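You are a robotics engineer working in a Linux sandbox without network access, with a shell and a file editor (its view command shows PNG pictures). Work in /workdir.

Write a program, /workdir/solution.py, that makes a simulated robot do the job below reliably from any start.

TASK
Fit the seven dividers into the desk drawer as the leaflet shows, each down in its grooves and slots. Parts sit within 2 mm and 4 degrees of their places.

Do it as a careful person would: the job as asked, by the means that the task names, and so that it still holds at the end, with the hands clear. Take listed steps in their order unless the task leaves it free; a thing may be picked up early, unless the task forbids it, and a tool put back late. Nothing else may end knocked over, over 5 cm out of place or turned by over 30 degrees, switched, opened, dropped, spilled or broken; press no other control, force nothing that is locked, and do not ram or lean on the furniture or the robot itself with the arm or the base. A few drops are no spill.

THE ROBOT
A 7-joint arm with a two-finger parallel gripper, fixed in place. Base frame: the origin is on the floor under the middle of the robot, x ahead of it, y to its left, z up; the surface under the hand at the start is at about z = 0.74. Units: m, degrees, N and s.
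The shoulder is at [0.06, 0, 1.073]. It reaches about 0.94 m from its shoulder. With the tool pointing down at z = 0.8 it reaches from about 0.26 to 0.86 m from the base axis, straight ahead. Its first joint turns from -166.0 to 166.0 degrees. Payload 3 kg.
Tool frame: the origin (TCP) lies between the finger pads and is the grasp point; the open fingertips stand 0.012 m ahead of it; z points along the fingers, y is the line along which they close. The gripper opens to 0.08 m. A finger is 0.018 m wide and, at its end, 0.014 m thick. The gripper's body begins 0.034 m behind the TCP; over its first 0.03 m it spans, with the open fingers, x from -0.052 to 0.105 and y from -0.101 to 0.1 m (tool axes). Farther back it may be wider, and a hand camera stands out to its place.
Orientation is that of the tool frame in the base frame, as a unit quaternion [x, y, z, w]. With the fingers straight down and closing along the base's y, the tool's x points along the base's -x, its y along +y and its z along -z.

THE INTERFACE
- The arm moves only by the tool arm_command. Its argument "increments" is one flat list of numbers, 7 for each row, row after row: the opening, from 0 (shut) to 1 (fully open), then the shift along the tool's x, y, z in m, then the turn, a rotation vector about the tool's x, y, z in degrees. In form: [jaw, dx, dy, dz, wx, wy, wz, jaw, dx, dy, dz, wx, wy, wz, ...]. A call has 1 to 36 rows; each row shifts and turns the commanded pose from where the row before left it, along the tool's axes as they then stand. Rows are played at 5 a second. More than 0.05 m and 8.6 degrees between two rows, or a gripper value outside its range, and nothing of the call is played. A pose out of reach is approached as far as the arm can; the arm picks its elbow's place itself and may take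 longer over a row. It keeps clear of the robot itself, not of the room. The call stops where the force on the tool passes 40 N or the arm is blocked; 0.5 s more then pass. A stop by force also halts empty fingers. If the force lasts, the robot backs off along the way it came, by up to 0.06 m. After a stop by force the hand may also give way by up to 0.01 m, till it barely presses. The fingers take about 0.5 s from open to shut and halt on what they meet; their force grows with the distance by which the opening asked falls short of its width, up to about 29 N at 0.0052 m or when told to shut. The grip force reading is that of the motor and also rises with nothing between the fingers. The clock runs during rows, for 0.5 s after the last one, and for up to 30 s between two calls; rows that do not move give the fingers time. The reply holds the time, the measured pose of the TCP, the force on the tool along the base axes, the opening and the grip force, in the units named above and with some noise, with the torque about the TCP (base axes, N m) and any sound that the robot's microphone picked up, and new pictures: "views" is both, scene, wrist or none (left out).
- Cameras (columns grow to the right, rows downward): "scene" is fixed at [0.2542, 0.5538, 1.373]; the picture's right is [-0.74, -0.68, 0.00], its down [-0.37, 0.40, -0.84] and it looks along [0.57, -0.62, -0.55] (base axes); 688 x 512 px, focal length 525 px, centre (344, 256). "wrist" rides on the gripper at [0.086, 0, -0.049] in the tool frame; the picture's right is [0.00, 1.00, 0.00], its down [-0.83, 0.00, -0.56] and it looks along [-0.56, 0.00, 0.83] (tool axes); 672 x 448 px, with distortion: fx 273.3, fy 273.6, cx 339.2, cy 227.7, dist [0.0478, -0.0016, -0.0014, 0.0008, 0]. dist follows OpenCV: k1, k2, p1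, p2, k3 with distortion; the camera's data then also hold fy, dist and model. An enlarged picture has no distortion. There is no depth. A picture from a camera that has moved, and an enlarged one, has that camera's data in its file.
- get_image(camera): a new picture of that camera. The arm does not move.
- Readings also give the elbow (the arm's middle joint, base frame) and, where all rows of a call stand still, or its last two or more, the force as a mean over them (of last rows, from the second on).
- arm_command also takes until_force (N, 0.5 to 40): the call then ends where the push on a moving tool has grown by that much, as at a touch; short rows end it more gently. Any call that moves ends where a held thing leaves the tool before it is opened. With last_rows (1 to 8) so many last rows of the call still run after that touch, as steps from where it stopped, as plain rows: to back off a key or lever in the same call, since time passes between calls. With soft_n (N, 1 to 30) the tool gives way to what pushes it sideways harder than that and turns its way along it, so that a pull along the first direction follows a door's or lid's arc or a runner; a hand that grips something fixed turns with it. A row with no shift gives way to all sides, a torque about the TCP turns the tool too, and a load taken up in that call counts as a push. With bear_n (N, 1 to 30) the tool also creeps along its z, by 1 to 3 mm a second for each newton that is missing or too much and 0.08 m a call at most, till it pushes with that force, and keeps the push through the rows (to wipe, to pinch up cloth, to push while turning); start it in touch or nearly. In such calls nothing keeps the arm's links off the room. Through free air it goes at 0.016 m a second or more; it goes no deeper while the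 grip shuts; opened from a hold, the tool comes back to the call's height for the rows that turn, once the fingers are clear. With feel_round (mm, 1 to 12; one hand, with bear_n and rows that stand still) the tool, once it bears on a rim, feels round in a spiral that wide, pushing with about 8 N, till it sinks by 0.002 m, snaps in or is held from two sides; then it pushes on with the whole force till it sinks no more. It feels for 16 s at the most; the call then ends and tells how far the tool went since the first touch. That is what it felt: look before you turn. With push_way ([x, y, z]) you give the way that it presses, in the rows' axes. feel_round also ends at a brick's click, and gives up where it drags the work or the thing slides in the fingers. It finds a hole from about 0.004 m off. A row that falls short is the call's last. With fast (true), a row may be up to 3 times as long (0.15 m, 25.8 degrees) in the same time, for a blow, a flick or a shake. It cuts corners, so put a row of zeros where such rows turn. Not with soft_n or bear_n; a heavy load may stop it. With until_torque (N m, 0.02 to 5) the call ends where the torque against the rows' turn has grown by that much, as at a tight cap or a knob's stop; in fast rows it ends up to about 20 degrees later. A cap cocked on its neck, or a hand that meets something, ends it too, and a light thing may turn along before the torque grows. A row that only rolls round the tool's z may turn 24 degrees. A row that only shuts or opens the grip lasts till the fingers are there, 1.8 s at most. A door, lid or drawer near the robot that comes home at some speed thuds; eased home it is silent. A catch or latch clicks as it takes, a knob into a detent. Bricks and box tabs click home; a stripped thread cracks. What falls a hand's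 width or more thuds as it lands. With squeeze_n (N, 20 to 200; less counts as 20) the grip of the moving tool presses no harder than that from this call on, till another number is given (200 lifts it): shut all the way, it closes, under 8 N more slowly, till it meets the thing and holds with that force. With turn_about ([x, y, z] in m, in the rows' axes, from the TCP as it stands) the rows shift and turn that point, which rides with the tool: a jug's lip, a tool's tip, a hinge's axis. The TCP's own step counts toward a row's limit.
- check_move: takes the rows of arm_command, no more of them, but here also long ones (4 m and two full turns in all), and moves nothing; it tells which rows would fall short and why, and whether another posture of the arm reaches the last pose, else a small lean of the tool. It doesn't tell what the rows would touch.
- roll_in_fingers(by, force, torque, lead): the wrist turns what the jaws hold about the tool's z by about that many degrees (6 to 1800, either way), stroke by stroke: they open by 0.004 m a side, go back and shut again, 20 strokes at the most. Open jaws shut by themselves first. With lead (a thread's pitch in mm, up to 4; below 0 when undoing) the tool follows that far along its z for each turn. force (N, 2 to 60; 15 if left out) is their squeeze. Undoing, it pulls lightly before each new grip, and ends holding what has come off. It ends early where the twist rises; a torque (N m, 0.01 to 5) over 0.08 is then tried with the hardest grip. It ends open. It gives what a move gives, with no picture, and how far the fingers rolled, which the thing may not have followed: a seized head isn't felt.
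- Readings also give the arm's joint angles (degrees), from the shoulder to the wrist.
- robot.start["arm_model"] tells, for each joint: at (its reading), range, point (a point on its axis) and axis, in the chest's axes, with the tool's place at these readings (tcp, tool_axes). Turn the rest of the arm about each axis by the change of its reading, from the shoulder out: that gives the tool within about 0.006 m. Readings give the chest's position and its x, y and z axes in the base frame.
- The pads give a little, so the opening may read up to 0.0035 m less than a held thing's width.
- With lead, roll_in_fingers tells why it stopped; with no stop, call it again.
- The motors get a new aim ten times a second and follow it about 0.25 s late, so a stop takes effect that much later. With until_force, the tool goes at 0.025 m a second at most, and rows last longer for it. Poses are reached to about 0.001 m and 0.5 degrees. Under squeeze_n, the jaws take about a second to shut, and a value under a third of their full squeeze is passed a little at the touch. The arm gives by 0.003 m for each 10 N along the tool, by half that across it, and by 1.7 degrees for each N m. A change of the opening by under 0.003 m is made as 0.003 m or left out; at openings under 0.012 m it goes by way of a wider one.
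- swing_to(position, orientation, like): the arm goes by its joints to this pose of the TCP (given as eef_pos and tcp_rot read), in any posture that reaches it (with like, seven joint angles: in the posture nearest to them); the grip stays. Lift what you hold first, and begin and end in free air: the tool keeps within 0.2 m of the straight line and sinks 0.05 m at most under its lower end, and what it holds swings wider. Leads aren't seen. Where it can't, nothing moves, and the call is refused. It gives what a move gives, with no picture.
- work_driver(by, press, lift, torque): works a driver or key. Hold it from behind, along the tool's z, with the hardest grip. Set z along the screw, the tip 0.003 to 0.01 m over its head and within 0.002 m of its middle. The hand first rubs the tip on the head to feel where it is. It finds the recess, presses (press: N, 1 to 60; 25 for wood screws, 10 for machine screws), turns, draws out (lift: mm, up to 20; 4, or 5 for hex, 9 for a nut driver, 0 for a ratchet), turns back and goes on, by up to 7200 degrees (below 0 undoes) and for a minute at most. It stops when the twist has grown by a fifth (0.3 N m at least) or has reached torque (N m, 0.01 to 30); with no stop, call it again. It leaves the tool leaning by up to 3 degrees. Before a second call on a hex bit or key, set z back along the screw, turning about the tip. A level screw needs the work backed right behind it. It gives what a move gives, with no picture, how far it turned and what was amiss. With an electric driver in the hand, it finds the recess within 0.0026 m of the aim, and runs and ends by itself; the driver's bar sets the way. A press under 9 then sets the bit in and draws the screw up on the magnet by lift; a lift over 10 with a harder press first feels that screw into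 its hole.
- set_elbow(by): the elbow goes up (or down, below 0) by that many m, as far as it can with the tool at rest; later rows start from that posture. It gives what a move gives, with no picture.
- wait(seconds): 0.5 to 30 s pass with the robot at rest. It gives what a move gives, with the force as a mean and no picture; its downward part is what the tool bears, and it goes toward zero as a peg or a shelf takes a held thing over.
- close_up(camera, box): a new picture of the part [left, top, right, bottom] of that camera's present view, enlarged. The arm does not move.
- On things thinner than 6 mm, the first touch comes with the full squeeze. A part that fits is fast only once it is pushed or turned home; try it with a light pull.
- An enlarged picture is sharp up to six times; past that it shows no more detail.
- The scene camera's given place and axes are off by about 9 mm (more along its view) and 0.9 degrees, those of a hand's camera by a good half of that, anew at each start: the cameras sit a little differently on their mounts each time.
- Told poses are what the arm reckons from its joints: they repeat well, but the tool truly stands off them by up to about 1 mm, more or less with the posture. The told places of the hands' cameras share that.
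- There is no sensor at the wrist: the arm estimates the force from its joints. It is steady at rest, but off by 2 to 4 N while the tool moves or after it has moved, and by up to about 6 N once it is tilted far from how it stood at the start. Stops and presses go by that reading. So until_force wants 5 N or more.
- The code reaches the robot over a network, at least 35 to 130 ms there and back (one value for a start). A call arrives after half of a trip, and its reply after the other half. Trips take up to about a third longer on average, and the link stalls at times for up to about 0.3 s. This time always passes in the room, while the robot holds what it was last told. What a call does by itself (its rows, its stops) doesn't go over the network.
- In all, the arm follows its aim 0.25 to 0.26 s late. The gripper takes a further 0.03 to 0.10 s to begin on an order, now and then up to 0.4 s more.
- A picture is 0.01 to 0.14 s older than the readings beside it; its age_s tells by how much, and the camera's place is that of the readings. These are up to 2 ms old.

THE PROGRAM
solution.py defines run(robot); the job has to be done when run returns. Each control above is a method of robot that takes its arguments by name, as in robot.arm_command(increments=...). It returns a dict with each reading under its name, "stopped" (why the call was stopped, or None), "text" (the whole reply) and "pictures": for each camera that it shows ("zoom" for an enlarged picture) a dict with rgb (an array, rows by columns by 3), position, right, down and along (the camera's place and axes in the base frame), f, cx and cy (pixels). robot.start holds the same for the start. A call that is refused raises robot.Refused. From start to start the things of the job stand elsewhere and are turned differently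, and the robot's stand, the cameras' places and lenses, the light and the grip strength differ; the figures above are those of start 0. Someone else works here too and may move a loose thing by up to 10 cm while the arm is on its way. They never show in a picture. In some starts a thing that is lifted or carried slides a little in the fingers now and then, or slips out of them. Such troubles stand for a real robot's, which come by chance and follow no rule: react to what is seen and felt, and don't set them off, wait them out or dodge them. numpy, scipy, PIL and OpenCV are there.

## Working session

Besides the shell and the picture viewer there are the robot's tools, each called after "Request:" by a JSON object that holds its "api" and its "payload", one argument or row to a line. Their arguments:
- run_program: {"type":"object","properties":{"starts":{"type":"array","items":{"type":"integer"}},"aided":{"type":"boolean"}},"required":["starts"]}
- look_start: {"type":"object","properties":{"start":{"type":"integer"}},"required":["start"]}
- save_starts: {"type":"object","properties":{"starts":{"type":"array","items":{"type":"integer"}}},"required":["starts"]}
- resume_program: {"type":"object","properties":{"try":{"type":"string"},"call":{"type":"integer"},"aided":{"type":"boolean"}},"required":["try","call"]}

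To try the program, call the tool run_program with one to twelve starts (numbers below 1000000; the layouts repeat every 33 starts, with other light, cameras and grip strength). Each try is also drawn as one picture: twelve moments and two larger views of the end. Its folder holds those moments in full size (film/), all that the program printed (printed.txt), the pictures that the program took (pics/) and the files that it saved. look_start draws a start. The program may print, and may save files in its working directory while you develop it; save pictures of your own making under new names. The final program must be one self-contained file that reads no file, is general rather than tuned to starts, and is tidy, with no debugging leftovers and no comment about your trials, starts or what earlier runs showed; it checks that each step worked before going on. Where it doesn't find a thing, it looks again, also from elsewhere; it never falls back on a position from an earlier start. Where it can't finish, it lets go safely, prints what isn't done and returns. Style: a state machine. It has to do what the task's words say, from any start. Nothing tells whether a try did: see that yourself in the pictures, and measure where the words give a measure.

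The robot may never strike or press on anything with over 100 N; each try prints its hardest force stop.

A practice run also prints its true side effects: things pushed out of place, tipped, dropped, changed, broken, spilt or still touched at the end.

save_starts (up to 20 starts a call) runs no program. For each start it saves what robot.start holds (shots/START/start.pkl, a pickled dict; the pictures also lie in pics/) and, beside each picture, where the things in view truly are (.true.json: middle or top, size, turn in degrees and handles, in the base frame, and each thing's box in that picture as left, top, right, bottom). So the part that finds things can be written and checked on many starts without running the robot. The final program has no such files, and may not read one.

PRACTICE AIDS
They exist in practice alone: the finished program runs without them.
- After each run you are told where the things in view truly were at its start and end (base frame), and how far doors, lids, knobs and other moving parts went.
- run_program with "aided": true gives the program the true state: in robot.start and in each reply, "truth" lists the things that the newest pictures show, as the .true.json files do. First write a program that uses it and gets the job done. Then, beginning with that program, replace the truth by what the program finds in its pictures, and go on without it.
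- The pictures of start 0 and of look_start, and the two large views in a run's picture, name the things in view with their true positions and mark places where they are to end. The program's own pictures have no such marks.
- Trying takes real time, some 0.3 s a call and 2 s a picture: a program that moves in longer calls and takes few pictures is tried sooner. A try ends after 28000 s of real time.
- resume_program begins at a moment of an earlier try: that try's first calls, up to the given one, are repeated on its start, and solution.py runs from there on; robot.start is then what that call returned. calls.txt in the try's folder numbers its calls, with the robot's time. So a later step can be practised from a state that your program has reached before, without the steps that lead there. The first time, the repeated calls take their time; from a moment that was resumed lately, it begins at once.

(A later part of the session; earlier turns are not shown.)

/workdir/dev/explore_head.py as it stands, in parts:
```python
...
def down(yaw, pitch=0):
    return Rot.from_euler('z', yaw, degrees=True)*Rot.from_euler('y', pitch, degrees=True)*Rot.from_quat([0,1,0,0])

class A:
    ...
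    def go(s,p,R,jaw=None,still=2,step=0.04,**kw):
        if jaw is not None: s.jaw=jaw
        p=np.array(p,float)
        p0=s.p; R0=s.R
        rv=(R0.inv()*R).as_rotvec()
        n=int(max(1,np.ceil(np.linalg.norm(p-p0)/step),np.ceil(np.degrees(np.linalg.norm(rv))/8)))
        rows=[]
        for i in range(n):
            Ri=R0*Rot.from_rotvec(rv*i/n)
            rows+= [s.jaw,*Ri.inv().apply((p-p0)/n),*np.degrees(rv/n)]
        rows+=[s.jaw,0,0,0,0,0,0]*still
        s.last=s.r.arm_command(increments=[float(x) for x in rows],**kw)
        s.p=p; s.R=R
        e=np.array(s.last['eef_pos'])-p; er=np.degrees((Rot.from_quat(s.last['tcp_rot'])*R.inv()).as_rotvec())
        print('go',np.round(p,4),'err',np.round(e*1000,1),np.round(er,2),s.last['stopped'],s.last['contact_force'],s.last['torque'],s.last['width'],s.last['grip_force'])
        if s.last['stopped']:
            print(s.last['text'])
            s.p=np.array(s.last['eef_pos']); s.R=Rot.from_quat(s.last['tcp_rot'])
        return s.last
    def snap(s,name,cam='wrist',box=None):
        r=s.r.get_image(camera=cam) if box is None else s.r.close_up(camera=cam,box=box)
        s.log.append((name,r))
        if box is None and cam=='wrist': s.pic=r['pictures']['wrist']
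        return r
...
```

View /tmp/m.png

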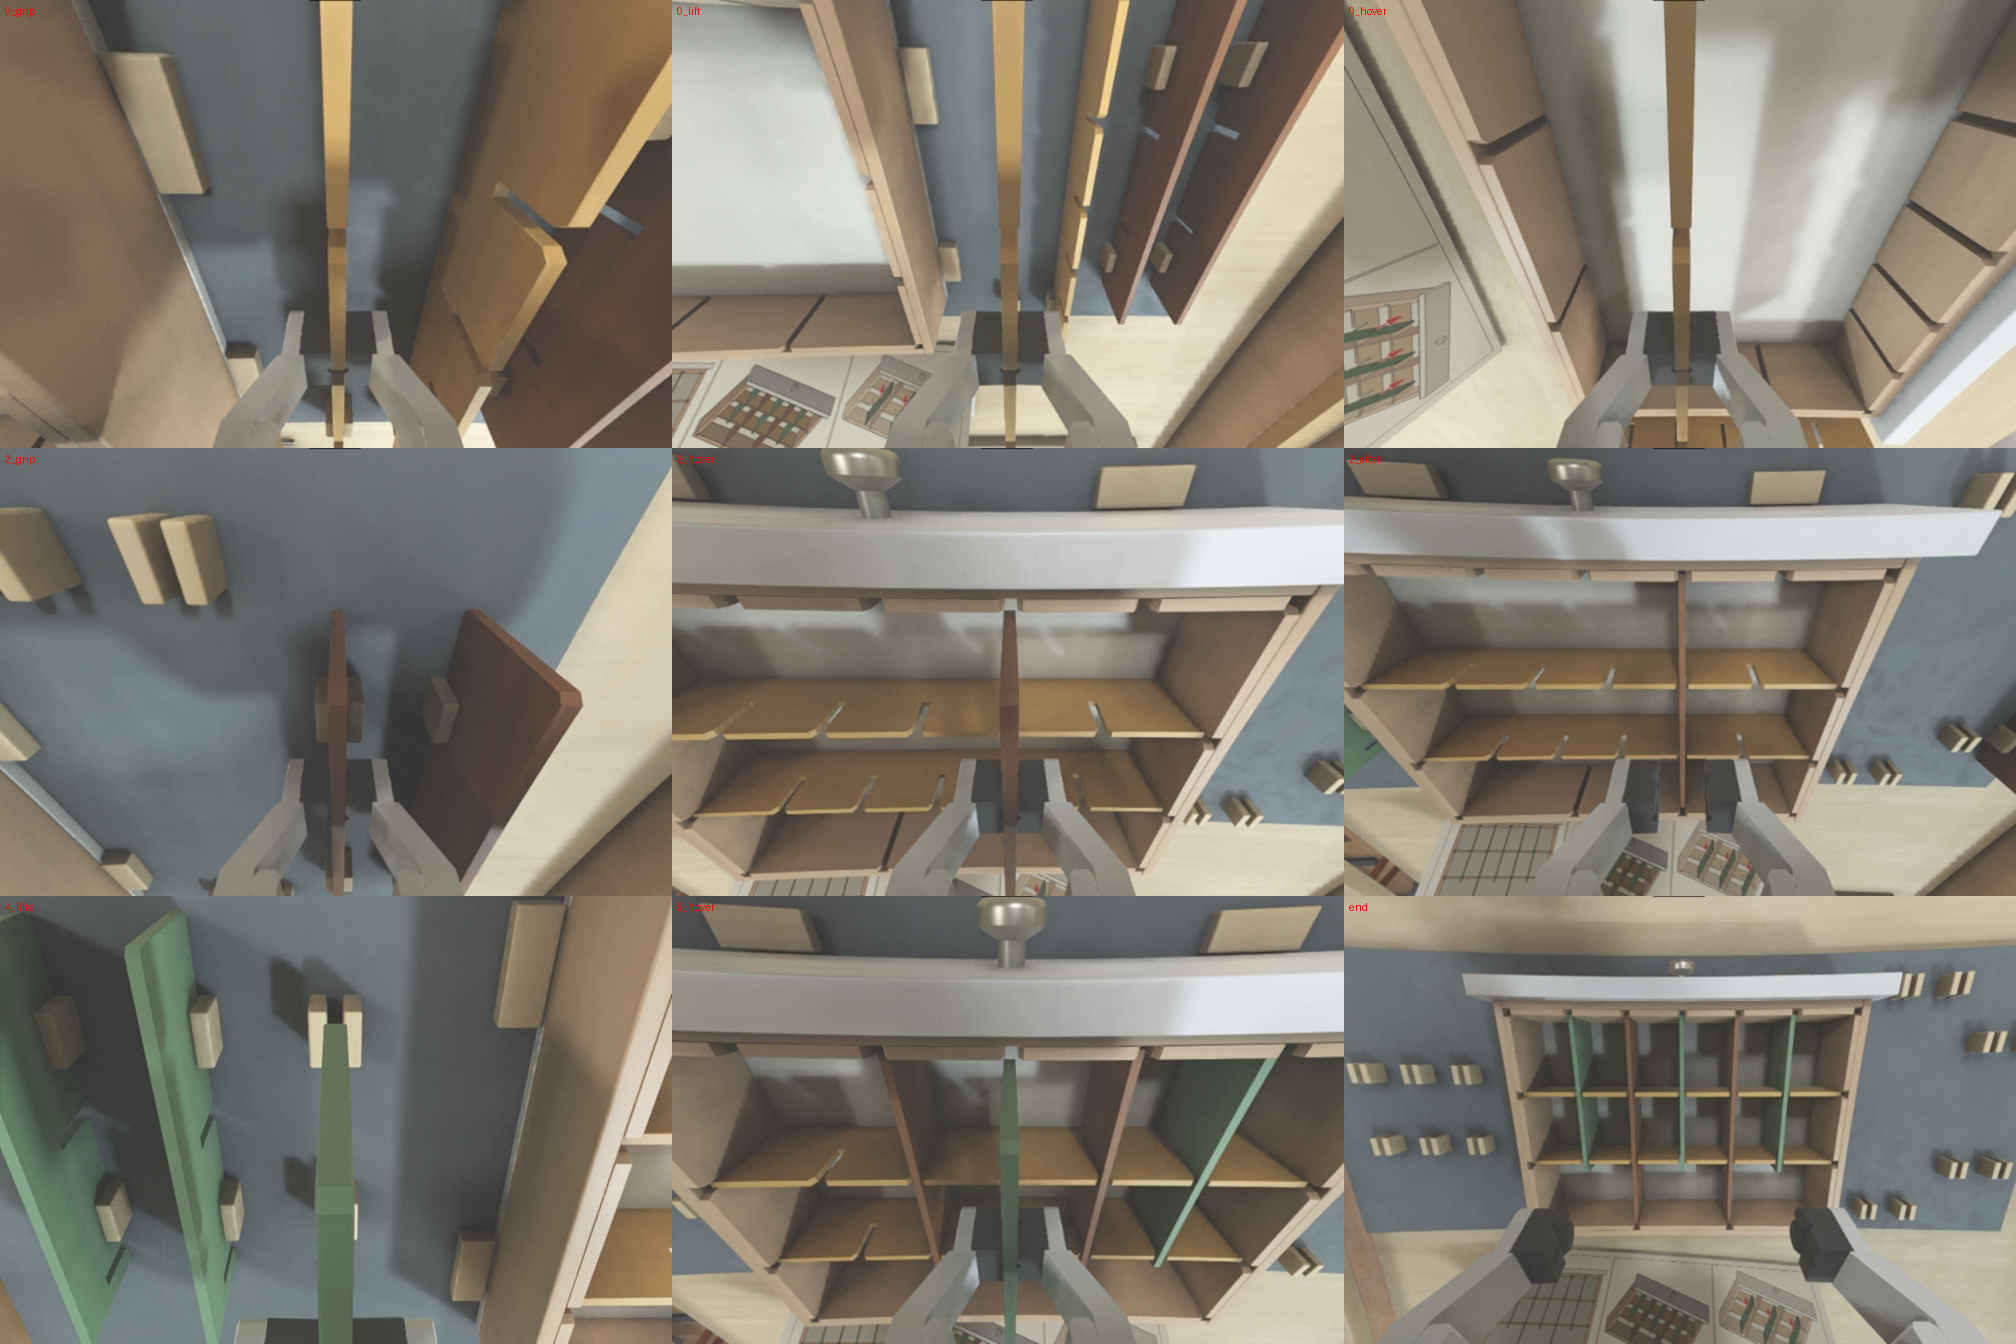

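```bash
cd /workdir; sed -e "s/^        print('go'.*/        if np.abs(e).max()>0.004 or s.last['stopped']: print('go',np.round(p,3),'err',np.round(e*1000,1),s.last['stopped'])/" -e "s/^            print(s.last\['text'\])/            print(s.last['text'].replace(chr(10),'; ')[:600])/" dev/explore_head.py > solution.py; cat >> solution.py <<'E'
def run(robot):
    a=A(robot)
    L=[t for t in robot.start['truth'] if t['name']=='long divider'][0]
    yaw=L['yaw']; K=Rot.from_euler('z',yaw,degrees=True)
    c=np.array([*L['centre'][:2],0.755])-K.apply([0,.225,0])
    W=lambda u,v,z: c+K.apply(np.array([u,v,z])/1000)
    loc=lambda t: np.round(K.inv().apply(np.array(t['centre'])-c)*1000).astype(int).tolist()
    seen={}
    def report(r,tag,expect=None):
        if 'sound' in r['text'] or 'thud' in r['text']: print(tag,r['text'][-200:])
        for t in r.get('truth',[]):
            if 'centre' not in t: continue
            if t['name'].endswith('divider'):
                q=loc(t)
                good=[(0,v,25) for v,*_ in plan]+[(*p[2],31) for p in plan]+([expect] if expect else [])
                if min(np.abs(np.array(good)-q).max(1))>3 or t['tilt']>0: print(tag,'ODD',t['name'],q,t['yaw']-yaw,t['tilt'],'expected',expect,'t',r['t'])
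            elif 'divider' in t['name'] or 'desk drawer' in t['name']:
                q=loc(t)
                if t['name'] in seen and np.abs(np.array(q)-seen[t['name']]).max()>1: print(tag,'MOVED',t['name'],seen[t['name']],q)
                seen[t['name']]=q
    plan=[(225,0,(45,0),90),(270,0,(-25,0),90),(315,-66,(10,50),0),(360,-66,(10,-50),0),(-235,-27,(-21,100),0),(-285,-27,(-21,0),0),(-335,-27,(-21,-100),0)]
    report(robot.start,'start')
    for k,(v,off,(tu,tv),ty) in enumerate(plan):
        a.go(W(off,v,150),down(yaw),jaw=0.3)
        a.go(W(off,v,43),down(yaw),step=0.02)
        r=a.go(a.p,a.R,jaw=0,still=5,views='wrist'); report(r,f'{k}grip',(0,v,25)); a.log.append((f'{k}_grip',r))
        if r['width']<0.002: print(k,'missed'); continue
        r=a.go(W(off,v,141),down(yaw),step=0.02)
        if r['width']<0.002 or r['stopped']: report(a.snap(f'{k}_drop','scene'),f'{k}dropped in lift'); a.go(W(off,v,200),down(yaw,15),jaw=1); report(a.snap(f'{k}_drop'),'');continue
        T=lambda z: W(tu+(off if ty==0 else 0),tv,z+43)
        r=a.go(T(98),down(yaw+ty))
        if r['width']<0.002 or r['stopped']: report(a.snap(f'{k}_drop','scene'),f'{k}dropped in carry'); a.go(a.p+[0,0,.06],down(yaw,15),jaw=1); report(a.snap(f'{k}_drop'),'');continue
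        r=a.go(T(70),down(yaw+ty),step=0.01,views='wrist'); report(r,f'{k}hover',(tu,tv,95)); a.log.append((f'{k}_hover',r))
        r=a.go(T(6),a.R,step=0.005,until_force=8)
        a.go(a.p,a.R,jaw=0.2,still=3)
        a.go(T(110),down(yaw+ty),step=0.02)
    a.go(W(0,0,245),down(yaw,20),jaw=1); report(a.snap('end'),'end')
    pickle.dump(a.log,open('log.pkl','wb'))
E
```

```text
(no output)
```

Request:
{"api": "run_program", "payload": {
  "starts": [0,1,2,4,5,8],
  "aided": true
}}

```text
start 0: the program ran to its end; ended at 147 s after 65 calls; force stops 0; side effects: none; picture: runs/007_start0/film.png
truly, at the start (base frame, m): long divider middle [0.715, 0.165, 0.78], turned 0.0 degrees; long divider middle [0.715, 0.21, 0.78], turned 0.0 degrees; cross divider middle [0.715, 0.255, 0.78], turned 0.0 degrees; cross divider middle [0.715, 0.3, 0.78], turned 0.0 degrees; short divider middle [0.715, -0.295, 0.78], turned 0.0 degrees; short divider middle [0.715, -0.345, 0.78], turned 0.0 degrees; short divider middle [0.715, -0.395, 0.78], turned 0.0 degrees; grooved desk drawer middle [0.708, -0.06, 0.792], turned -90.0 degrees; divider kit board middle [0.715, -0.06, 0.756], turned -90.0 degrees
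truly, at the end (base frame, m): long divider middle [0.76, -0.06, 0.786], turned 90.0 degrees; long divider middle [0.69, -0.06, 0.786], turned 90.0 degrees; cross divider middle [0.725, -0.01, 0.786], turned 0.0 degrees; cross divider middle [0.725, -0.11, 0.786], turned 0.0 degrees; short divider middle [0.694, 0.04, 0.786], turned 0.0 degrees; short divider middle [0.694, -0.06, 0.786], turned 0.0 degrees; short divider middle [0.693, -0.16, 0.786], turned 0.0 degrees; grooved desk drawer middle [0.708, -0.06, 0.792], turned -90.0 degrees; divider kit board middle [0.715, -0.06, 0.756], turned -90.0 degrees; divider leaflet middle [1.016, -0.102, 0.873], turned -90.0 degrees

start 1: the program crashed; ended at 111 s after 51 calls; force stops 0; side effects: none; picture: runs/007_start1/film.png
truly, at the start (base frame, m): long divider middle [0.283, 0.728, 0.78], turned 45.0 degrees; long divider middle [0.251, 0.76, 0.78], turned 45.0 degrees; cross divider middle [0.219, 0.792, 0.78], turned 45.0 degrees; cross divider middle [0.188, 0.824, 0.78], turned 45.0 degrees; short divider middle [0.608, 0.403, 0.78], turned 45.0 degrees; short divider middle [0.644, 0.368, 0.78], turned 45.0 degrees; short divider middle [0.679, 0.332, 0.78], turned 45.0 degrees; grooved desk drawer middle [0.437, 0.564, 0.792], turned -45.0 degrees; divider kit board middle [0.442, 0.569, 0.756], turned -45.0 degrees
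truly, at the end (base frame, m): long divider middle [0.472, 0.603, 0.786], turned 135.0 degrees; long divider middle [0.443, 0.597, 0.805], turned 94.0 degrees; cross divider middle [0.426, 0.593, 0.804], turned 19.0 degrees; cross divider middle [0.484, 0.543, 0.822], turned 45.0 degrees; short divider middle [0.355, 0.627, 0.786], turned 45.0 degrees; short divider middle [0.48, 0.477, 0.798], turned 31.0 degrees; short divider middle [0.678, 0.333, 0.78], turned 45.0 degrees; grooved desk drawer middle [0.435, 0.565, 0.792], turned -45.0 degrees; divider kit board middle [0.441, 0.57, 0.756], turned -45.0 degrees; divider leaflet middle [0.639, 0.803, 0.873], turned -42.0 degrees
truly, parts that move: island right top drawer slides from 0 (shut) to 351 (open) mm: 0 at the start, 0 to 0 on the way, 0 at the end
commanded pose now lies on the row's line, as far along as the tool got
4grip ODD long divider [21, 14, 50] 52.0 74 expected (0, -235, 25) t 85.9
4grip ODD cross divider [6, 26, 48] -26.0 98 expected (0, -235, 25) t 85.9
4grip ODD cross divider [11, -52, 68] 0.0 5 expected (0, -235, 25) t 85.9
4hover ODD long divider [21, 19, 50] 52.0 74 expected (-21, 100, 95) t 92.3
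4hover ODD cross divider [5, 28, 48] -26.0 98 expected (-21, 100, 95) t 92.3
4hover ODD cross divider [12, -49, 68] 0.0 5 expected (-21, 100, 95) t 92.3
4hover ODD short divider [-22, 101, 95] 0.0 2 expected (-21, 100, 95) t 92.3
4hover MOVED grooved desk drawer [-7, -1, 37] [-7, 2, 37]
5grip ODD long divider [21, 18, 50] 50.0 75 expected (0, -285, 25) t 106.8
5grip ODD cross divider [5, 28, 49] -26.0 98 expected (0, -285, 25) t 106.8
5grip ODD cross divider [11, -49, 67] 0.0 5 expected (0, -285, 25) t 106.8
go [0.408 0.535 0.896] err [-1.   0.9  0.3] stopped in row 10: the held thing left the tool; the commanded pose is now the measured one
t: 111.2; eef_pos: [0.4072, 0.5359, 0.8963]; tcp_rot: [-0.385, 0.923, -0.001, -0.001]; contact_force: [0.1, -1.0, 0.5]; mean force: [0.38, -1.38, 0.73]; torque: [0.08, -0.09, -0.02]; width: 0.0; grip_force: 33.4; joint angles: [49.9, 27.9, 7.7, 106.9, -5.1, 45.6, 15.0]; elbow: [0.1932, 0.176, 1.314]; joints allow a turn about the tool's z of: [140.0, -250.0]; chest position: [-0.0001, 0.0002, 1.073]; chest axes: [[1.0, 0.0002, 0.0], [-0.0002, 1.0, 0.0], [0.0, 0.0, 1.0]]; stopped in row 10: the held thing left the tool; the commanded pose is now the measured one
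Traceback (most recent call last):
  File "solution.py", line 73, in run
    if r['width']<0.002 or r['stopped']: report(a.snap(f'{k}_drop','scene'),f'{k}dropped in carry'); a.go(a.p+[0,0,.06],down(yaw,15),jaw=1); report(a.snap(f'{k}_drop'),'');continue
                                         ~~~~~~^^^^^^^^^^^^^^^^^^^^^^^^^^^^^^^^^^^^^^^^^^^^^^^^^^^^
  File "solution.py", line 57, in report
    if min(np.abs(np.array(good)-q).max(1))>3 or t['tilt']>0: print(tag,'ODD',t['name'],q,t['yaw']-yaw,t['tilt'],'expected',expect,'t',r['t'])
                                                                                                                                       ~^^^^^
KeyError: 't'

start 2: the program crashed; ended at 143 s after 65 calls; force stops 0; side effects: none; picture: runs/007_start2/film.png
truly, at the start (base frame, m): long divider middle [0.283, 0.728, 0.78], turned 45.0 degrees; long divider middle [0.251, 0.76, 0.78], turned 45.0 degrees; cross divider middle [0.219, 0.792, 0.78], turned 45.0 degrees; cross divider middle [0.187, 0.824, 0.78], turned 45.0 degrees; short divider middle [0.608, 0.403, 0.78], turned 45.0 degrees; short divider middle [0.643, 0.368, 0.78], turned 45.0 degrees; short divider middle [0.679, 0.332, 0.78], turned 45.0 degrees; seat cover middle [0.835, 0.172, 0.798], its own corners [[0.826, -0.003, 0.799], [1.005, 0.169, 0.799], [0.845, 0.338, 0.799], [0.667, 0.166, 0.799]], 100% lying open; stool seat board middle [0.834, 0.17, 0.789], turned 45.0 degrees
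truly, at the end (base frame, m): long divider middle [0.474, 0.602, 0.786], turned 135.0 degrees; long divider middle [0.424, 0.552, 0.786], turned 135.0 degrees; cross divider middle [0.414, 0.613, 0.786], turned 45.0 degrees; cross divider middle [0.485, 0.543, 0.819], turned 45.0 degrees; short divider middle [0.357, 0.626, 0.786], turned 45.0 degrees; short divider middle [0.428, 0.557, 0.826], turned 43.0 degrees; short divider middle [0.498, 0.484, 0.786], turned 45.0 degrees; grooved desk drawer middle [0.437, 0.565, 0.792], turned -45.0 degrees; divider kit board middle [0.442, 0.569, 0.756], turned -45.0 degrees; divider leaflet middle [0.661, 0.79, 0.873], turned -47.0 degrees
, [0.0, 1.0, 0.0], [-0.0001, 0.0, 1.0]]; stopped in row 11: the force on the tool changed by as much as was asked; the commanded pose now lies on the row's line, as far along as the tool got
5grip ODD cross divider [12, -49, 64] 0.0 12 expected (0, -285, 25) t 109.5
5grip ODD short divider [0, -286, 25] 0.0 1 expected (0, -285, 25) t 109.5
5hover ODD cross divider [12, -49, 64] 0.0 12 expected (-21, 0, 95) t 115.8
5hover ODD short divider [-21, -2, 95] 0.0 3 expected (-21, 0, 95) t 115.8
go [0.408 0.535 0.804] err [ 1.5 -0.5 57.9] stopped in row 4: the force on the tool changed by as much as was asked; the commanded pose now lies on the row's line, as far along as the tool got
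t: 117.2; eef_pos: [0.4097, 0.5345, 0.8619]; tcp_rot: [-0.384, 0.923, -0.002, 0.002]; contact_force: [-0.2, -0.8, -1.4]; torque: [0.19, -0.09, 0.17]; width: 0.0039; grip_force: 30.0; joint angles: [38.1, 32.9, 20.1, 106.8, -16.4, 43.0, 22.1]; elbow: [0.2289, 0.1681, 1.2961]; joints allow a turn about the tool's z of: [140.0, -250.0]; chest position: [0.0, -0.0003, 1.073]; chest axes: [[1.0, 0.0, 0.0], [0.0, 1.0, 0.0], [0.0, 0.0, 1.0]]; stopped in row 4: the force on the tool changed by as much as was asked; the commanded pose now lies on the row's line, as far along as the tool got
6grip ODD long divider [46, 2, 31] 90.0 1 expected (0, -335, 25) t 127.6
6grip ODD cross divider [12, -49, 64] 0.0 12 expected (0, -335, 25) t 127.6
6grip ODD short divider [-17, -1, 77] 0.0 8 expected (0, -335, 25) t 127.6
6hover ODD long divider [46, 2, 31] 90.0 1 expected (-21, -100, 95) t 133.5
6hover ODD cross divider [12, -49, 64] 0.0 12 expected (-21, -100, 95) t 133.5
6hover ODD short divider [-17, -1, 77] 0.0 8 expected (-21, -100, 95) t 133.5
Traceback (most recent call last):
  File "solution.py", line 78, in run
    a.go(W(0,0,245),down(yaw,20),jaw=1); report(a.snap('end'),'end')
                                         ~~~~~~^^^^^^^^^^^^^^^^^^^^^
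  File "solution.py", line 57, in report
    if min(np.abs(np.array(good)-q).max(1))>3 or t['tilt']>0: print(tag,'ODD',t['name'],q,t['yaw']-yaw,t['tilt'],'expected',expect,'t',r['t'])
                                                                                                                                       ~^^^^^
KeyError: 't'

start 4: the program crashed; ended at 139 s after 65 calls; force stops 0; side effects: none; picture: runs/007_start4/film.png
truly, at the start (base frame, m): long divider middle [0.715, 0.165, 0.78], turned 0.0 degrees; long divider middle [0.715, 0.21, 0.78], turned 0.0 degrees; cross divider middle [0.715, 0.255, 0.78], turned 0.0 degrees; cross divider middle [0.715, 0.3, 0.78], turned 0.0 degrees; short divider middle [0.715, -0.295, 0.78], turned 0.0 degrees; short divider middle [0.715, -0.345, 0.78], turned 0.0 degrees; short divider middle [0.715, -0.395, 0.78], turned 0.0 degrees
truly, at the end (base frame, m): long divider middle [0.802, -0.04, 0.803], turned 69.0 degrees; long divider middle [0.691, -0.059, 0.786], turned 90.0 degrees; cross divider middle [0.726, -0.008, 0.821], turned 1.0 degrees; cross divider middle [0.735, -0.131, 0.815], turned 0.0 degrees; short divider middle [0.707, 0.041, 0.807], turned 0.0 degrees; short divider middle [0.694, -0.059, 0.808], turned 0.0 degrees; short divider middle [0.694, -0.159, 0.807], turned 0.0 degrees; grooved desk drawer middle [0.708, -0.059, 0.792], turned -90.0 degrees; divider kit board middle [0.715, -0.06, 0.756], turned -90.0 degrees; divider leaflet middle [1.035, -0.063, 0.873], turned -85.0 degrees; trolley kit board middle [0.72, -0.04, 0.56], turned -90.0 degrees
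truly, parts that move: first panel cam turns from 0 (shut) to 170 (open) degrees: -0 at the start, -0 to -0 on the way, -0 at the end; island right top drawer slides from 0 (shut) to 351 (open) mm: 0 at the start, 0 to 0 on the way, 0 at the end
anged by as much as was asked; the commanded pose now lies on the row's line, as far along as the tool got
6grip ODD long divider [87, 20, 48] 69.0 63 expected (0, -335, 25) t 126.1
6grip ODD cross divider [11, 52, 66] 1.0 15 expected (0, -335, 25) t 126.1
6grip ODD cross divider [20, -72, 60] -1.0 90 expected (0, -335, 25) t 126.1
6grip ODD short divider [-8, 101, 52] 0.0 17 expected (0, -335, 25) t 126.1
6grip ODD short divider [-21, 1, 53] 0.0 4 expected (0, -335, 25) t 126.1
6grip ODD short divider [0, -334, 25] 0.0 1 expected (0, -335, 25) t 126.1
6hover ODD long divider [87, 20, 48] 69.0 63 expected (-21, -100, 95) t 131.9
6hover ODD cross divider [11, 52, 66] 1.0 15 expected (-21, -100, 95) t 131.9
6hover ODD cross divider [20, -72, 60] -1.0 90 expected (-21, -100, 95) t 131.9
6hover ODD short divider [-8, 101, 52] 0.0 17 expected (-21, -100, 95) t 131.9
6hover ODD short divider [-21, 1, 53] 0.0 4 expected (-21, -100, 95) t 131.9
go [ 0.667 -0.16   0.804] err [ 0.9  0.1 52.2] stopped in row 5: the force on the tool changed by as much as was asked; the commanded pose now lies on the row's line, as far along as the tool got
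t: 133.5; eef_pos: [0.6679, -0.1599, 0.8562]; tcp_rot: [-0.001, 1.0, 0.001, 0.001]; contact_force: [-0.7, -0.7, 0.2]; torque: [0.03, -0.08, 0.01]; width: 0.0039; grip_force: 26.9; joint angles: [-5.6, 30.6, -9.6, 109.8, 7.7, 40.1, -19.9]; elbow: [0.289, -0.0359, 1.303]; joints allow a turn about the tool's z of: [170.0, -230.0]; chest position: [-0.0, -0.0001, 1.073]; chest axes: [[1.0, 0.0, 0.0], [0.0, 1.0, 0.0], [0.0, 0.0, 1.0]]; stopped in row 5: the force on the tool changed by as much as was asked; the commanded pose now lies on the row's line, as far along as the tool got
Traceback (most recent call last):
  File "solution.py", line 78, in run
    a.go(W(0,0,245),down(yaw,20),jaw=1); report(a.snap('end'),'end')
                                         ~~~~~~^^^^^^^^^^^^^^^^^^^^^
  File "solution.py", line 57, in report
    if min(np.abs(np.array(good)-q).max(1))>3 or t['tilt']>0: print(tag,'ODD',t['name'],q,t['yaw']-yaw,t['tilt'],'expected',expect,'t',r['t'])
                                                                                                                                       ~^^^^^
KeyError: 't'

start 5: the program ran to its end; ended at 146 s after 65 calls; force stops 0; side effects: none; picture: runs/007_start5/film.png
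truly, at the start (base frame, m): long divider middle [0.665, 0.215, 0.78], turned 0.0 degrees; long divider middle [0.665, 0.26, 0.78], turned 0.0 degrees; cross divider middle [0.665, 0.305, 0.78], turned 0.0 degrees; cross divider middle [0.665, 0.35, 0.78], turned 0.0 degrees; short divider middle [0.665, -0.245, 0.78], turned 0.0 degrees; short divider middle [0.665, -0.295, 0.78], turned 0.0 degrees; short divider middle [0.665, -0.345, 0.78], turned 0.0 degrees; grooved desk drawer middle [0.658, -0.01, 0.792], turned -90.0 degrees
truly, at the end (base frame, m): long divider middle [0.71, -0.011, 0.786], turned 90.0 degrees; long divider middle [0.64, -0.01, 0.786], turned 90.0 degrees; cross divider middle [0.675, 0.039, 0.786], turned 0.0 degrees; cross divider middle [0.675, -0.061, 0.786], turned 0.0 degrees; short divider middle [0.644, 0.089, 0.786], turned 0.0 degrees; short divider middle [0.644, -0.011, 0.786], turned 0.0 degrees; short divider middle [0.644, -0.11, 0.786], turned 0.0 degrees; grooved desk drawer middle [0.657, -0.01, 0.792], turned -90.0 degrees; divider kit board middle [0.665, -0.01, 0.756], turned -90.0 degrees; divider leaflet middle [0.968, -0.043, 0.873], turned -84.0 degrees; trolley kit board middle [0.67, 0.01, 0.56], turned -90.0 degrees
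truly, parts that move: first panel cam turns from 0 (shut) to 170 (open) degrees: -0 at the start, -0 to -0 on the way, -0 at the end; island right top drawer slides from 0 (shut) to 351 (open) mm: 0 at the start, 0 to 0 on the way, 0 at the end
6grip ODD short divider [0, -335, 25] 0.0 1 expected (0, -335, 25) t 131.4
6hover ODD short divider [-21, -100, 95] 0.0 1 expected (-21, -100, 95) t 137.1

start 8: the program ran to its end; ended at 150 s after 65 calls; force stops 0; side effects: none; picture: runs/007_start8/film.png
truly, at the start (base frame, m): long divider middle [0.389, 0.693, 0.78], turned 45.0 degrees; long divider middle [0.357, 0.725, 0.78], turned 45.0 degrees; cross divider middle [0.325, 0.757, 0.78], turned 45.0 degrees; cross divider middle [0.293, 0.788, 0.78], turned 45.0 degrees; short divider middle [0.714, 0.368, 0.78], turned 45.0 degrees; short divider middle [0.75, 0.332, 0.78], turned 45.0 degrees; short divider middle [0.785, 0.297, 0.78], turned 45.0 degrees; grooved desk drawer middle [0.543, 0.529, 0.792], turned -45.0 degrees; divider kit board middle [0.548, 0.534, 0.756], turned -45.0 degrees
truly, at the end (base frame, m): long divider middle [0.58, 0.566, 0.786], turned 135.0 degrees; long divider middle [0.53, 0.516, 0.786], turned 135.0 degrees; cross divider middle [0.52, 0.576, 0.786], turned 45.0 degrees; cross divider middle [0.59, 0.505, 0.786], turned 45.0 degrees; short divider middle [0.463, 0.59, 0.786], turned 45.0 degrees; short divider middle [0.534, 0.519, 0.786], turned 45.0 degrees; short divider middle [0.604, 0.448, 0.786], turned 45.0 degrees; grooved desk drawer middle [0.543, 0.529, 0.792], turned -45.0 degrees; divider kit board middle [0.548, 0.534, 0.756], turned -45.0 degrees; divider leaflet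 middle [0.818, 0.718, 0.873], turned -56.0 degrees
truly, parts that move: first panel cam turns from 0 (shut) to 170 (open) degrees: -0 at the start, -0 to -0 on the way, -0 at the end
go [0.548 0.534 1.   ] err [ 1.8 -6.  -3. ] None
```

```bash
cd /workdir/runs; for s in 1 2 4; do echo == $s; grep -v "^t:" 007_start$s/printed.txt | grep -v "^ " | head -14 | cut -c1-190; done; grep "^t:" 007_start1/printed.txt | head -2 | cut -c1-700; grep "^t:" 007_start4/printed.txt | head -1 | cut -c1-700;  cat 007_start5/printed.txt
```

```text
== 1
go [0.424 0.551 0.804] err [ 1.2 -0.5 42.7] stopped in row 6: the force on the tool changed by as much as was asked; the commanded pose now lies on the row's line, as far along as the tool g
2grip ODD long divider [-25, 1, 58] 90.0 10 expected (0, 315, 25) t 49.2
2hover ODD long divider [22, 15, 50] 52.0 74 expected (10, 50, 95) t 55.3
2hover ODD cross divider [13, 51, 112] 0.0 16 expected (10, 50, 95) t 55.3
2hover MOVED grooved desk drawer [-8, 1, 37] [-7, -1, 37]
go [0.367 0.565 0.804] err [-0.7  1.4 26.3] stopped in row 10: the force on the tool changed by as much as was asked; the commanded pose now lies on the row's line, as far along as the tool 
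3grip ODD long divider [21, 16, 50] 52.0 74 expected (0, 360, 25) t 68.2
3grip ODD cross divider [12, 55, 75] 0.0 27 expected (0, 360, 25) t 68.2
3hover ODD long divider [21, 14, 50] 52.0 74 expected (10, -50, 95) t 75.0
3hover ODD cross divider [6, 26, 48] -26.0 99 expected (10, -50, 95) t 75.0
go [0.438 0.494 0.804] err [ 0.2 -0.5 52.9] stopped in row 5: the force on the tool changed by as much as was asked; the commanded pose now lies on the row's line, as far along as the tool g
4grip ODD long divider [21, 14, 50] 52.0 74 expected (0, -235, 25) t 85.9
4grip ODD cross divider [6, 26, 48] -26.0 98 expected (0, -235, 25) t 85.9
4grip ODD cross divider [11, -52, 68] 0.0 5 expected (0, -235, 25) t 85.9
== 2
go [0.474 0.601 0.804] err [-2.6  1.8 38.5] stopped in row 7: the force on the tool changed by as much as was asked; the commanded pose now lies on the row's line, as far along as the tool g
1grip ODD long divider [45, -1, 58] 90.0 10 expected (0, 270, 25) t 29.5
1hover ODD long divider [45, -1, 58] 90.0 10 expected (-25, 0, 95) t 36.6
go [0.424 0.551 0.804] err [-0.1  0.1  1.4] stopped in row 15: the force on the tool changed by as much as was asked; the commanded pose now lies on the row's line, as far along as the tool 
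2grip ODD long divider [46, -1, 58] 90.0 10 expected (0, 315, 25) t 51.8
2hover ODD long divider [45, -1, 58] 90.0 10 expected (10, 50, 95) t 57.9
go [0.367 0.565 0.804] err [-1.  -0.7 37.7] stopped in row 8: the force on the tool changed by as much as was asked; the commanded pose now lies on the row's line, as far along as the tool g
3grip ODD long divider [45, -1, 58] 90.0 10 expected (0, 360, 25) t 70.4
3grip ODD cross divider [10, 50, 71] 0.0 5 expected (0, 360, 25) t 70.4
3hover ODD cross divider [12, -51, 99] 0.0 5 expected (10, -50, 95) t 77.3
go [0.438 0.494 0.804] err [ 0.4 -0.1 27.7] stopped in row 10: the force on the tool changed by as much as was asked; the commanded pose now lies on the row's line, as far along as the tool 
4grip ODD cross divider [12, -51, 64] 0.0 12 expected (0, -235, 25) t 89.4
4hover ODD cross divider [12, -49, 64] 0.0 12 expected (-21, 100, 95) t 95.9
4hover ODD short divider [-20, 99, 96] 0.0 3 expected (-21, 100, 95) t 95.9
== 4
go [ 0.76  -0.06   0.804] err [ 0.3 -3.5 26.9] stopped in row 10: the force on the tool changed by as much as was asked; the commanded pose now lies on the row's line, as far along as the to
1grip ODD long divider [45, 1, 58] 90.0 10 expected (0, 270, 25) t 27.9
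1hover ODD long divider [45, 1, 58] 90.0 10 expected (-25, 0, 95) t 34.9
2grip ODD long divider [45, 1, 58] 90.0 10 expected (0, 315, 25) t 50.0
go [ 0.659 -0.01   0.896] err [-0.1  5.   0.9] None
go [ 0.659 -0.01   0.868] err [0.  7.1 1.9] None
2hover ODD long divider [35, -3, 67] 94.0 14 expected (10, 50, 95) t 56.0
2hover ODD cross divider [-8, 111, 125] 48.0 25 expected (10, 50, 95) t 56.0
2hover MOVED grooved desk drawer [-7, 1, 37] [-7, -1, 37]
go [ 0.659 -0.01   0.804] err [-0.6 -0.2 21.2] stopped in row 11: the force on the tool changed by as much as was asked; the commanded pose now lies on the row's line, as far along as the to
3grip ODD long divider [87, 17, 48] 69.0 63 expected (0, 360, 25) t 69.1
3grip ODD cross divider [14, 52, 67] 1.0 15 expected (0, 360, 25) t 69.1
3grip ODD cross divider [0, 361, 25] 0.0 1 expected (0, 360, 25) t 69.1
3hover ODD long divider [85, 16, 48] 69.0 64 expected (10, -50, 95) t 75.9
t: 38.2; eef_pos: [0.4256, 0.5507, 0.8467]; tcp_rot: [0.925, -0.381, 0.0, -0.002]; contact_force: [-1.0, -0.4, -0.2]; torque: [-0.03, -0.06, -0.03]; width: 0.004; grip_force: 43.0; joint angles: [38.9, 37.7, 19.3, 101.3, -16.9, 43.7, -68.4]; elbow: [0.241, 0.1811, 1.275]; joints allow a turn about the tool's z of: [230.0, -160.0]; chest position: [-0.0, 0.0001, 1.073]; chest axes: [[1.0, 0.0, 0.0], [0.0, 1.0, 0.0], [0.0, 0.0, 1.0]]; stopped in row 6: the force on the tool changed by as much as was asked; the commanded pose now lies on the row's line, as far along as the tool got
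t: 58.0; eef_pos: [0.3664, 0.5661, 0.8303]; tcp_rot: [-0.38, 0.925, 0.0, 0.002]; contact_force: [0.1, 1.0, 1.0]; torque: [-0.07, -0.08, -0.1]; width: 0.004; grip_force: 43.1; joint angles: [56.5, 35.3, 5.4, 105.8, -5.1, 38.9, 20.2]; elbow: [0.1909, 0.2128, 1.283]; joints allow a turn about the tool's z of: [130.0, -260.0]; chest position: [-0.0, 0.0, 1.073]; chest axes: [[1.0, 0.0, 0.0], [0.0, 1.0, 0.0001], [0.0, -0.0001, 1.0]]; stopped in row 10: the force on the tool changed by as much as was asked; the commanded pose now lies on the row's line, as far along as the tool got
t: 16.7; eef_pos: [0.7603, -0.0635, 0.8309]; tcp_rot: [-0.707, 0.707, 0.001, 0.002]; contact_force: [0.0, 0.0, 2.5]; torque: [0.06, 0.1, -0.06]; width: 0.0039; grip_force: 26.8; joint angles: [-8.3, 44.2, 3.7, 89.3, -3.3, 46.4, -93.3]; elbow: [0.3369, -0.035, 1.2419]; joints allow a turn about the tool's z of: [240.0, -140.0]; chest position: [-0.0, -0.0001, 1.073]; chest axes: [[1.0, 0.0, 0.0], [0.0, 1.0, 0.0], [0.0, 0.0, 1.0]]; stopped in row 10: the force on the tool changed by as much as was asked; the commanded pose now lies on the row's line, as far along as the tool got
6grip ODD short divider [0, -335, 25] 0.0 1 expected (0, -335, 25) t 131.4
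6hover ODD short divider [-21, -100, 95] 0.0 1 expected (-21, -100, 95) t 137.1
```

```bash
cd /workdir/runs; ls 007_start2/pics | head -20 | tr '\n' ' '; python3 -c "
from PIL import Image, ImageDraw
import glob,json,numpy as np
W=Image.new('RGB',(672*3,448*2))
for j,(s,k) in enumerate([(2,0),(4,0),(1,1)]):
    fs=sorted(glob.glob(f'007_start{s}/pics/*_wrist.png'))[1:]
    for i in range(2):
        f=fs[2*k+i]; I=Image.open(f); ImageDraw.Draw(I).text((5,5),f,fill=(255,0,0)); W.paste(I,(672*j,448*i))
        c=json.load(open(f[:-3]+'json')); R=np.c_[c['right'],c['down'],c['along']]
        print(f,np.round(np.array(c['position'])+R@[0,0.086*.8264-0.049*.5631,0.086*.5631+.049*.8264],4),c['right'])
W.save('/tmp/m.png')
"
```

```text
000_scene.json 000_scene.png 000_wrist.json 000_wrist.png 004_wrist.json 004_wrist.png 008_wrist.json 008_wrist.png 016_wrist.json 016_wrist.png 020_wrist.json 020_wrist.png 029_wrist.json 029_wrist.png 033_wrist.json 033_wrist.png 041_wrist.json 041_wrist.png 045_wrist.json 045_wrist.png 007_start2/pics/004_wrist.png [0.2828 0.7286 0.7981] [-0.7089, 0.7053, -0.0004]
007_start2/pics/008_wrist.png [0.474  0.6008 0.8684] [-0.7066, -0.7076, 0.0016]
007_start4/pics/004_wrist.png [0.7155 0.1647 0.7985] [0.0008, 1.0, -0.0007]
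007_start4/pics/008_wrist.png [ 0.7605 -0.0602  0.8692] [-1.0, 0.0064, -0.0007]
007_start1/pics/016_wrist.png [0.2505 0.7603 0.7983] [-0.7097, 0.7045, 0.0004]
007_start1/pics/020_wrist.png [0.4238 0.5523 0.8685] [-0.7045, -0.7097, 0.0009]
```

View /tmp/m.png

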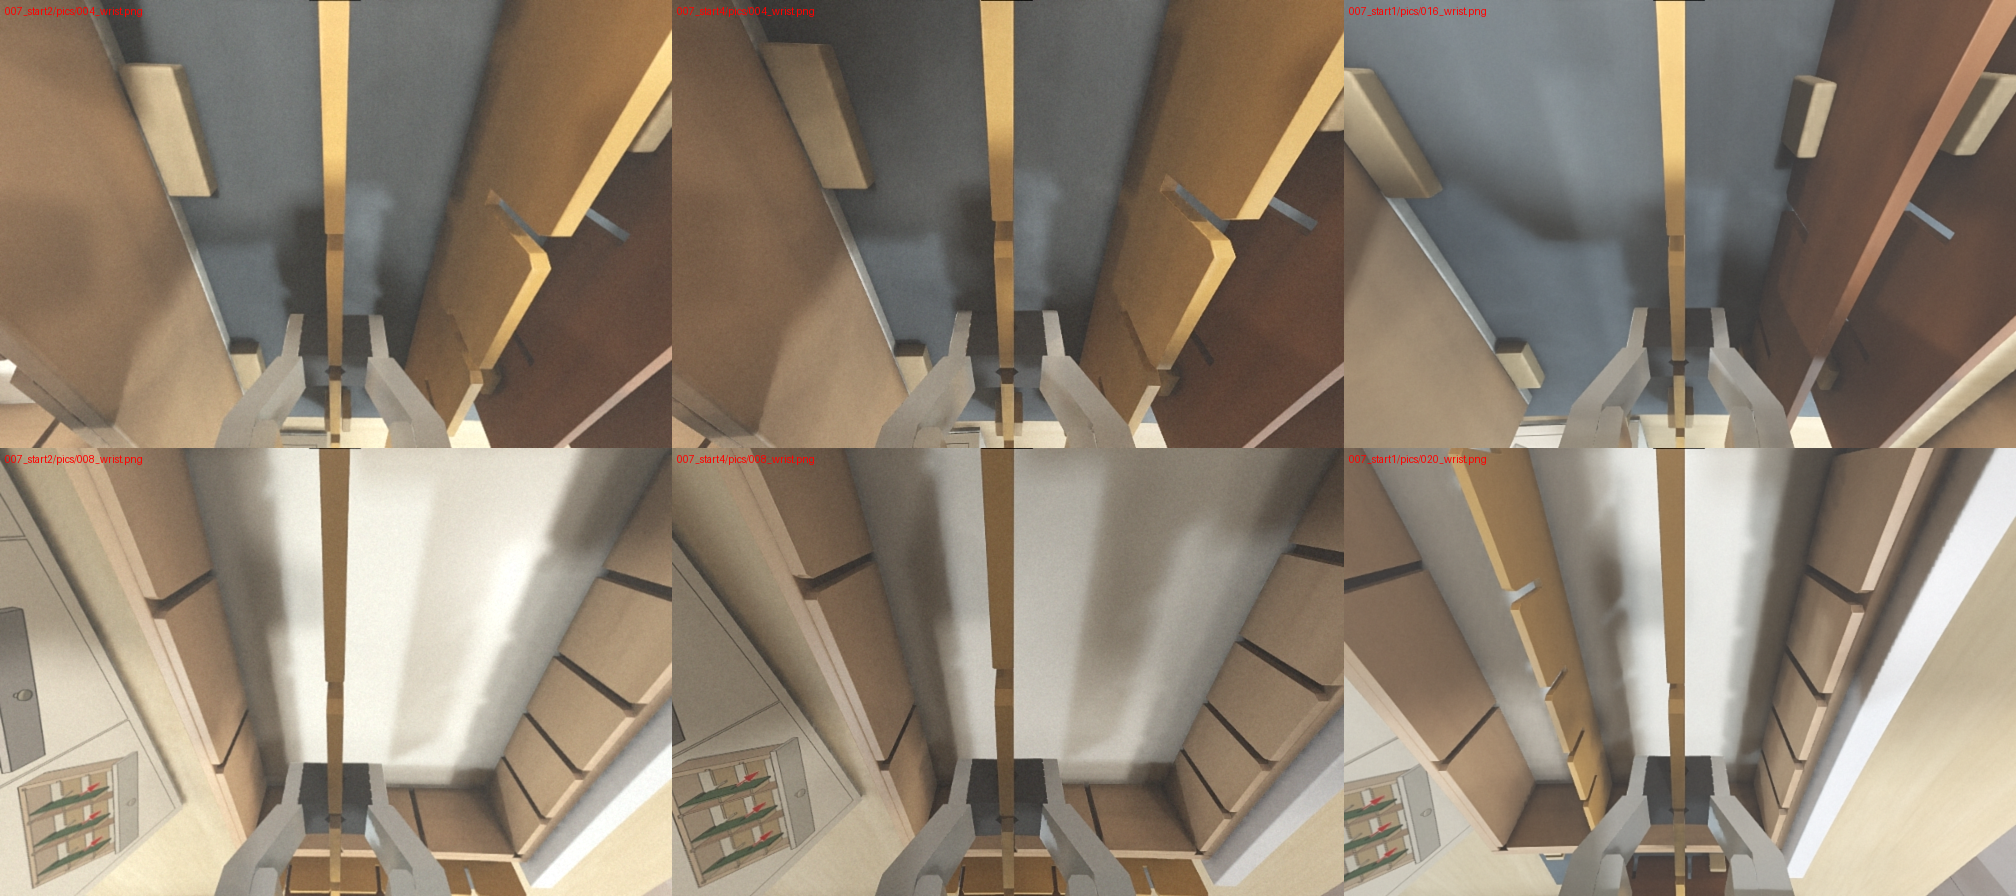

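```bash
cd /workdir; sed -e "s/^        print('go'.*/        pass/" dev/explore_head.py > solution.py; cat >> solution.py <<'E'
def run(robot):
    a=A(robot)
    L=[t for t in robot.start['truth'] if t['name']=='long divider'][0]
    yaw=L['yaw']; K=Rot.from_euler('z',yaw,degrees=True)
    c=np.array([*L['centre'][:2],0.755])-K.apply([0,.225,0])
    W=lambda u,v,z: c+K.apply(np.array([u,v,z])/1000)
    M=Rot.from_matrix(np.array([[0,1,0],[-.8264,0,-.5631],[-.5631,0,.8264]]).T)
    def err(r):
        c=r['pictures']['wrist']; R=Rot.from_matrix(np.c_[c['right'],c['down'],c['along']])*M.inv()
        e=a.R.inv().apply(np.array(r['eef_pos'])-a.p)*1000; er=np.degrees((a.R.inv()*R).as_rotvec())
        return '%5.2f %5.2f %5.2f |%5.2f %5.2f %5.2f ||'%(*e,*er)
    rng=np.random.default_rng(0)
    a.go(W(45,0,160),down(yaw+90),jaw=0)
    for mode in ('plain','fixedside','slow'):
        print(mode)
        for i in range(5):
            d=rng.uniform(-.6,.6,2); dy=rng.uniform(-.3,.3)
            R=down(yaw+90+dy)
            if mode=='fixedside': a.go(W(45+d[0]+3,d[1]+3,135),down(yaw+90+dy+1.5),still=0)
            a.go(W(45+d[0],d[1],125),R,still=0)
            st=0.001 if mode=='slow' else 0.005
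            s=[err(a.go(W(45+d[0],d[1],z),R,step=st,still=0,views='wrist')) for z in (110,107,104)]
            print('%5.2f %5.2f %5.2f :'%(*d,dy),*s,flush=True)
E
```

```text
(no output)
```

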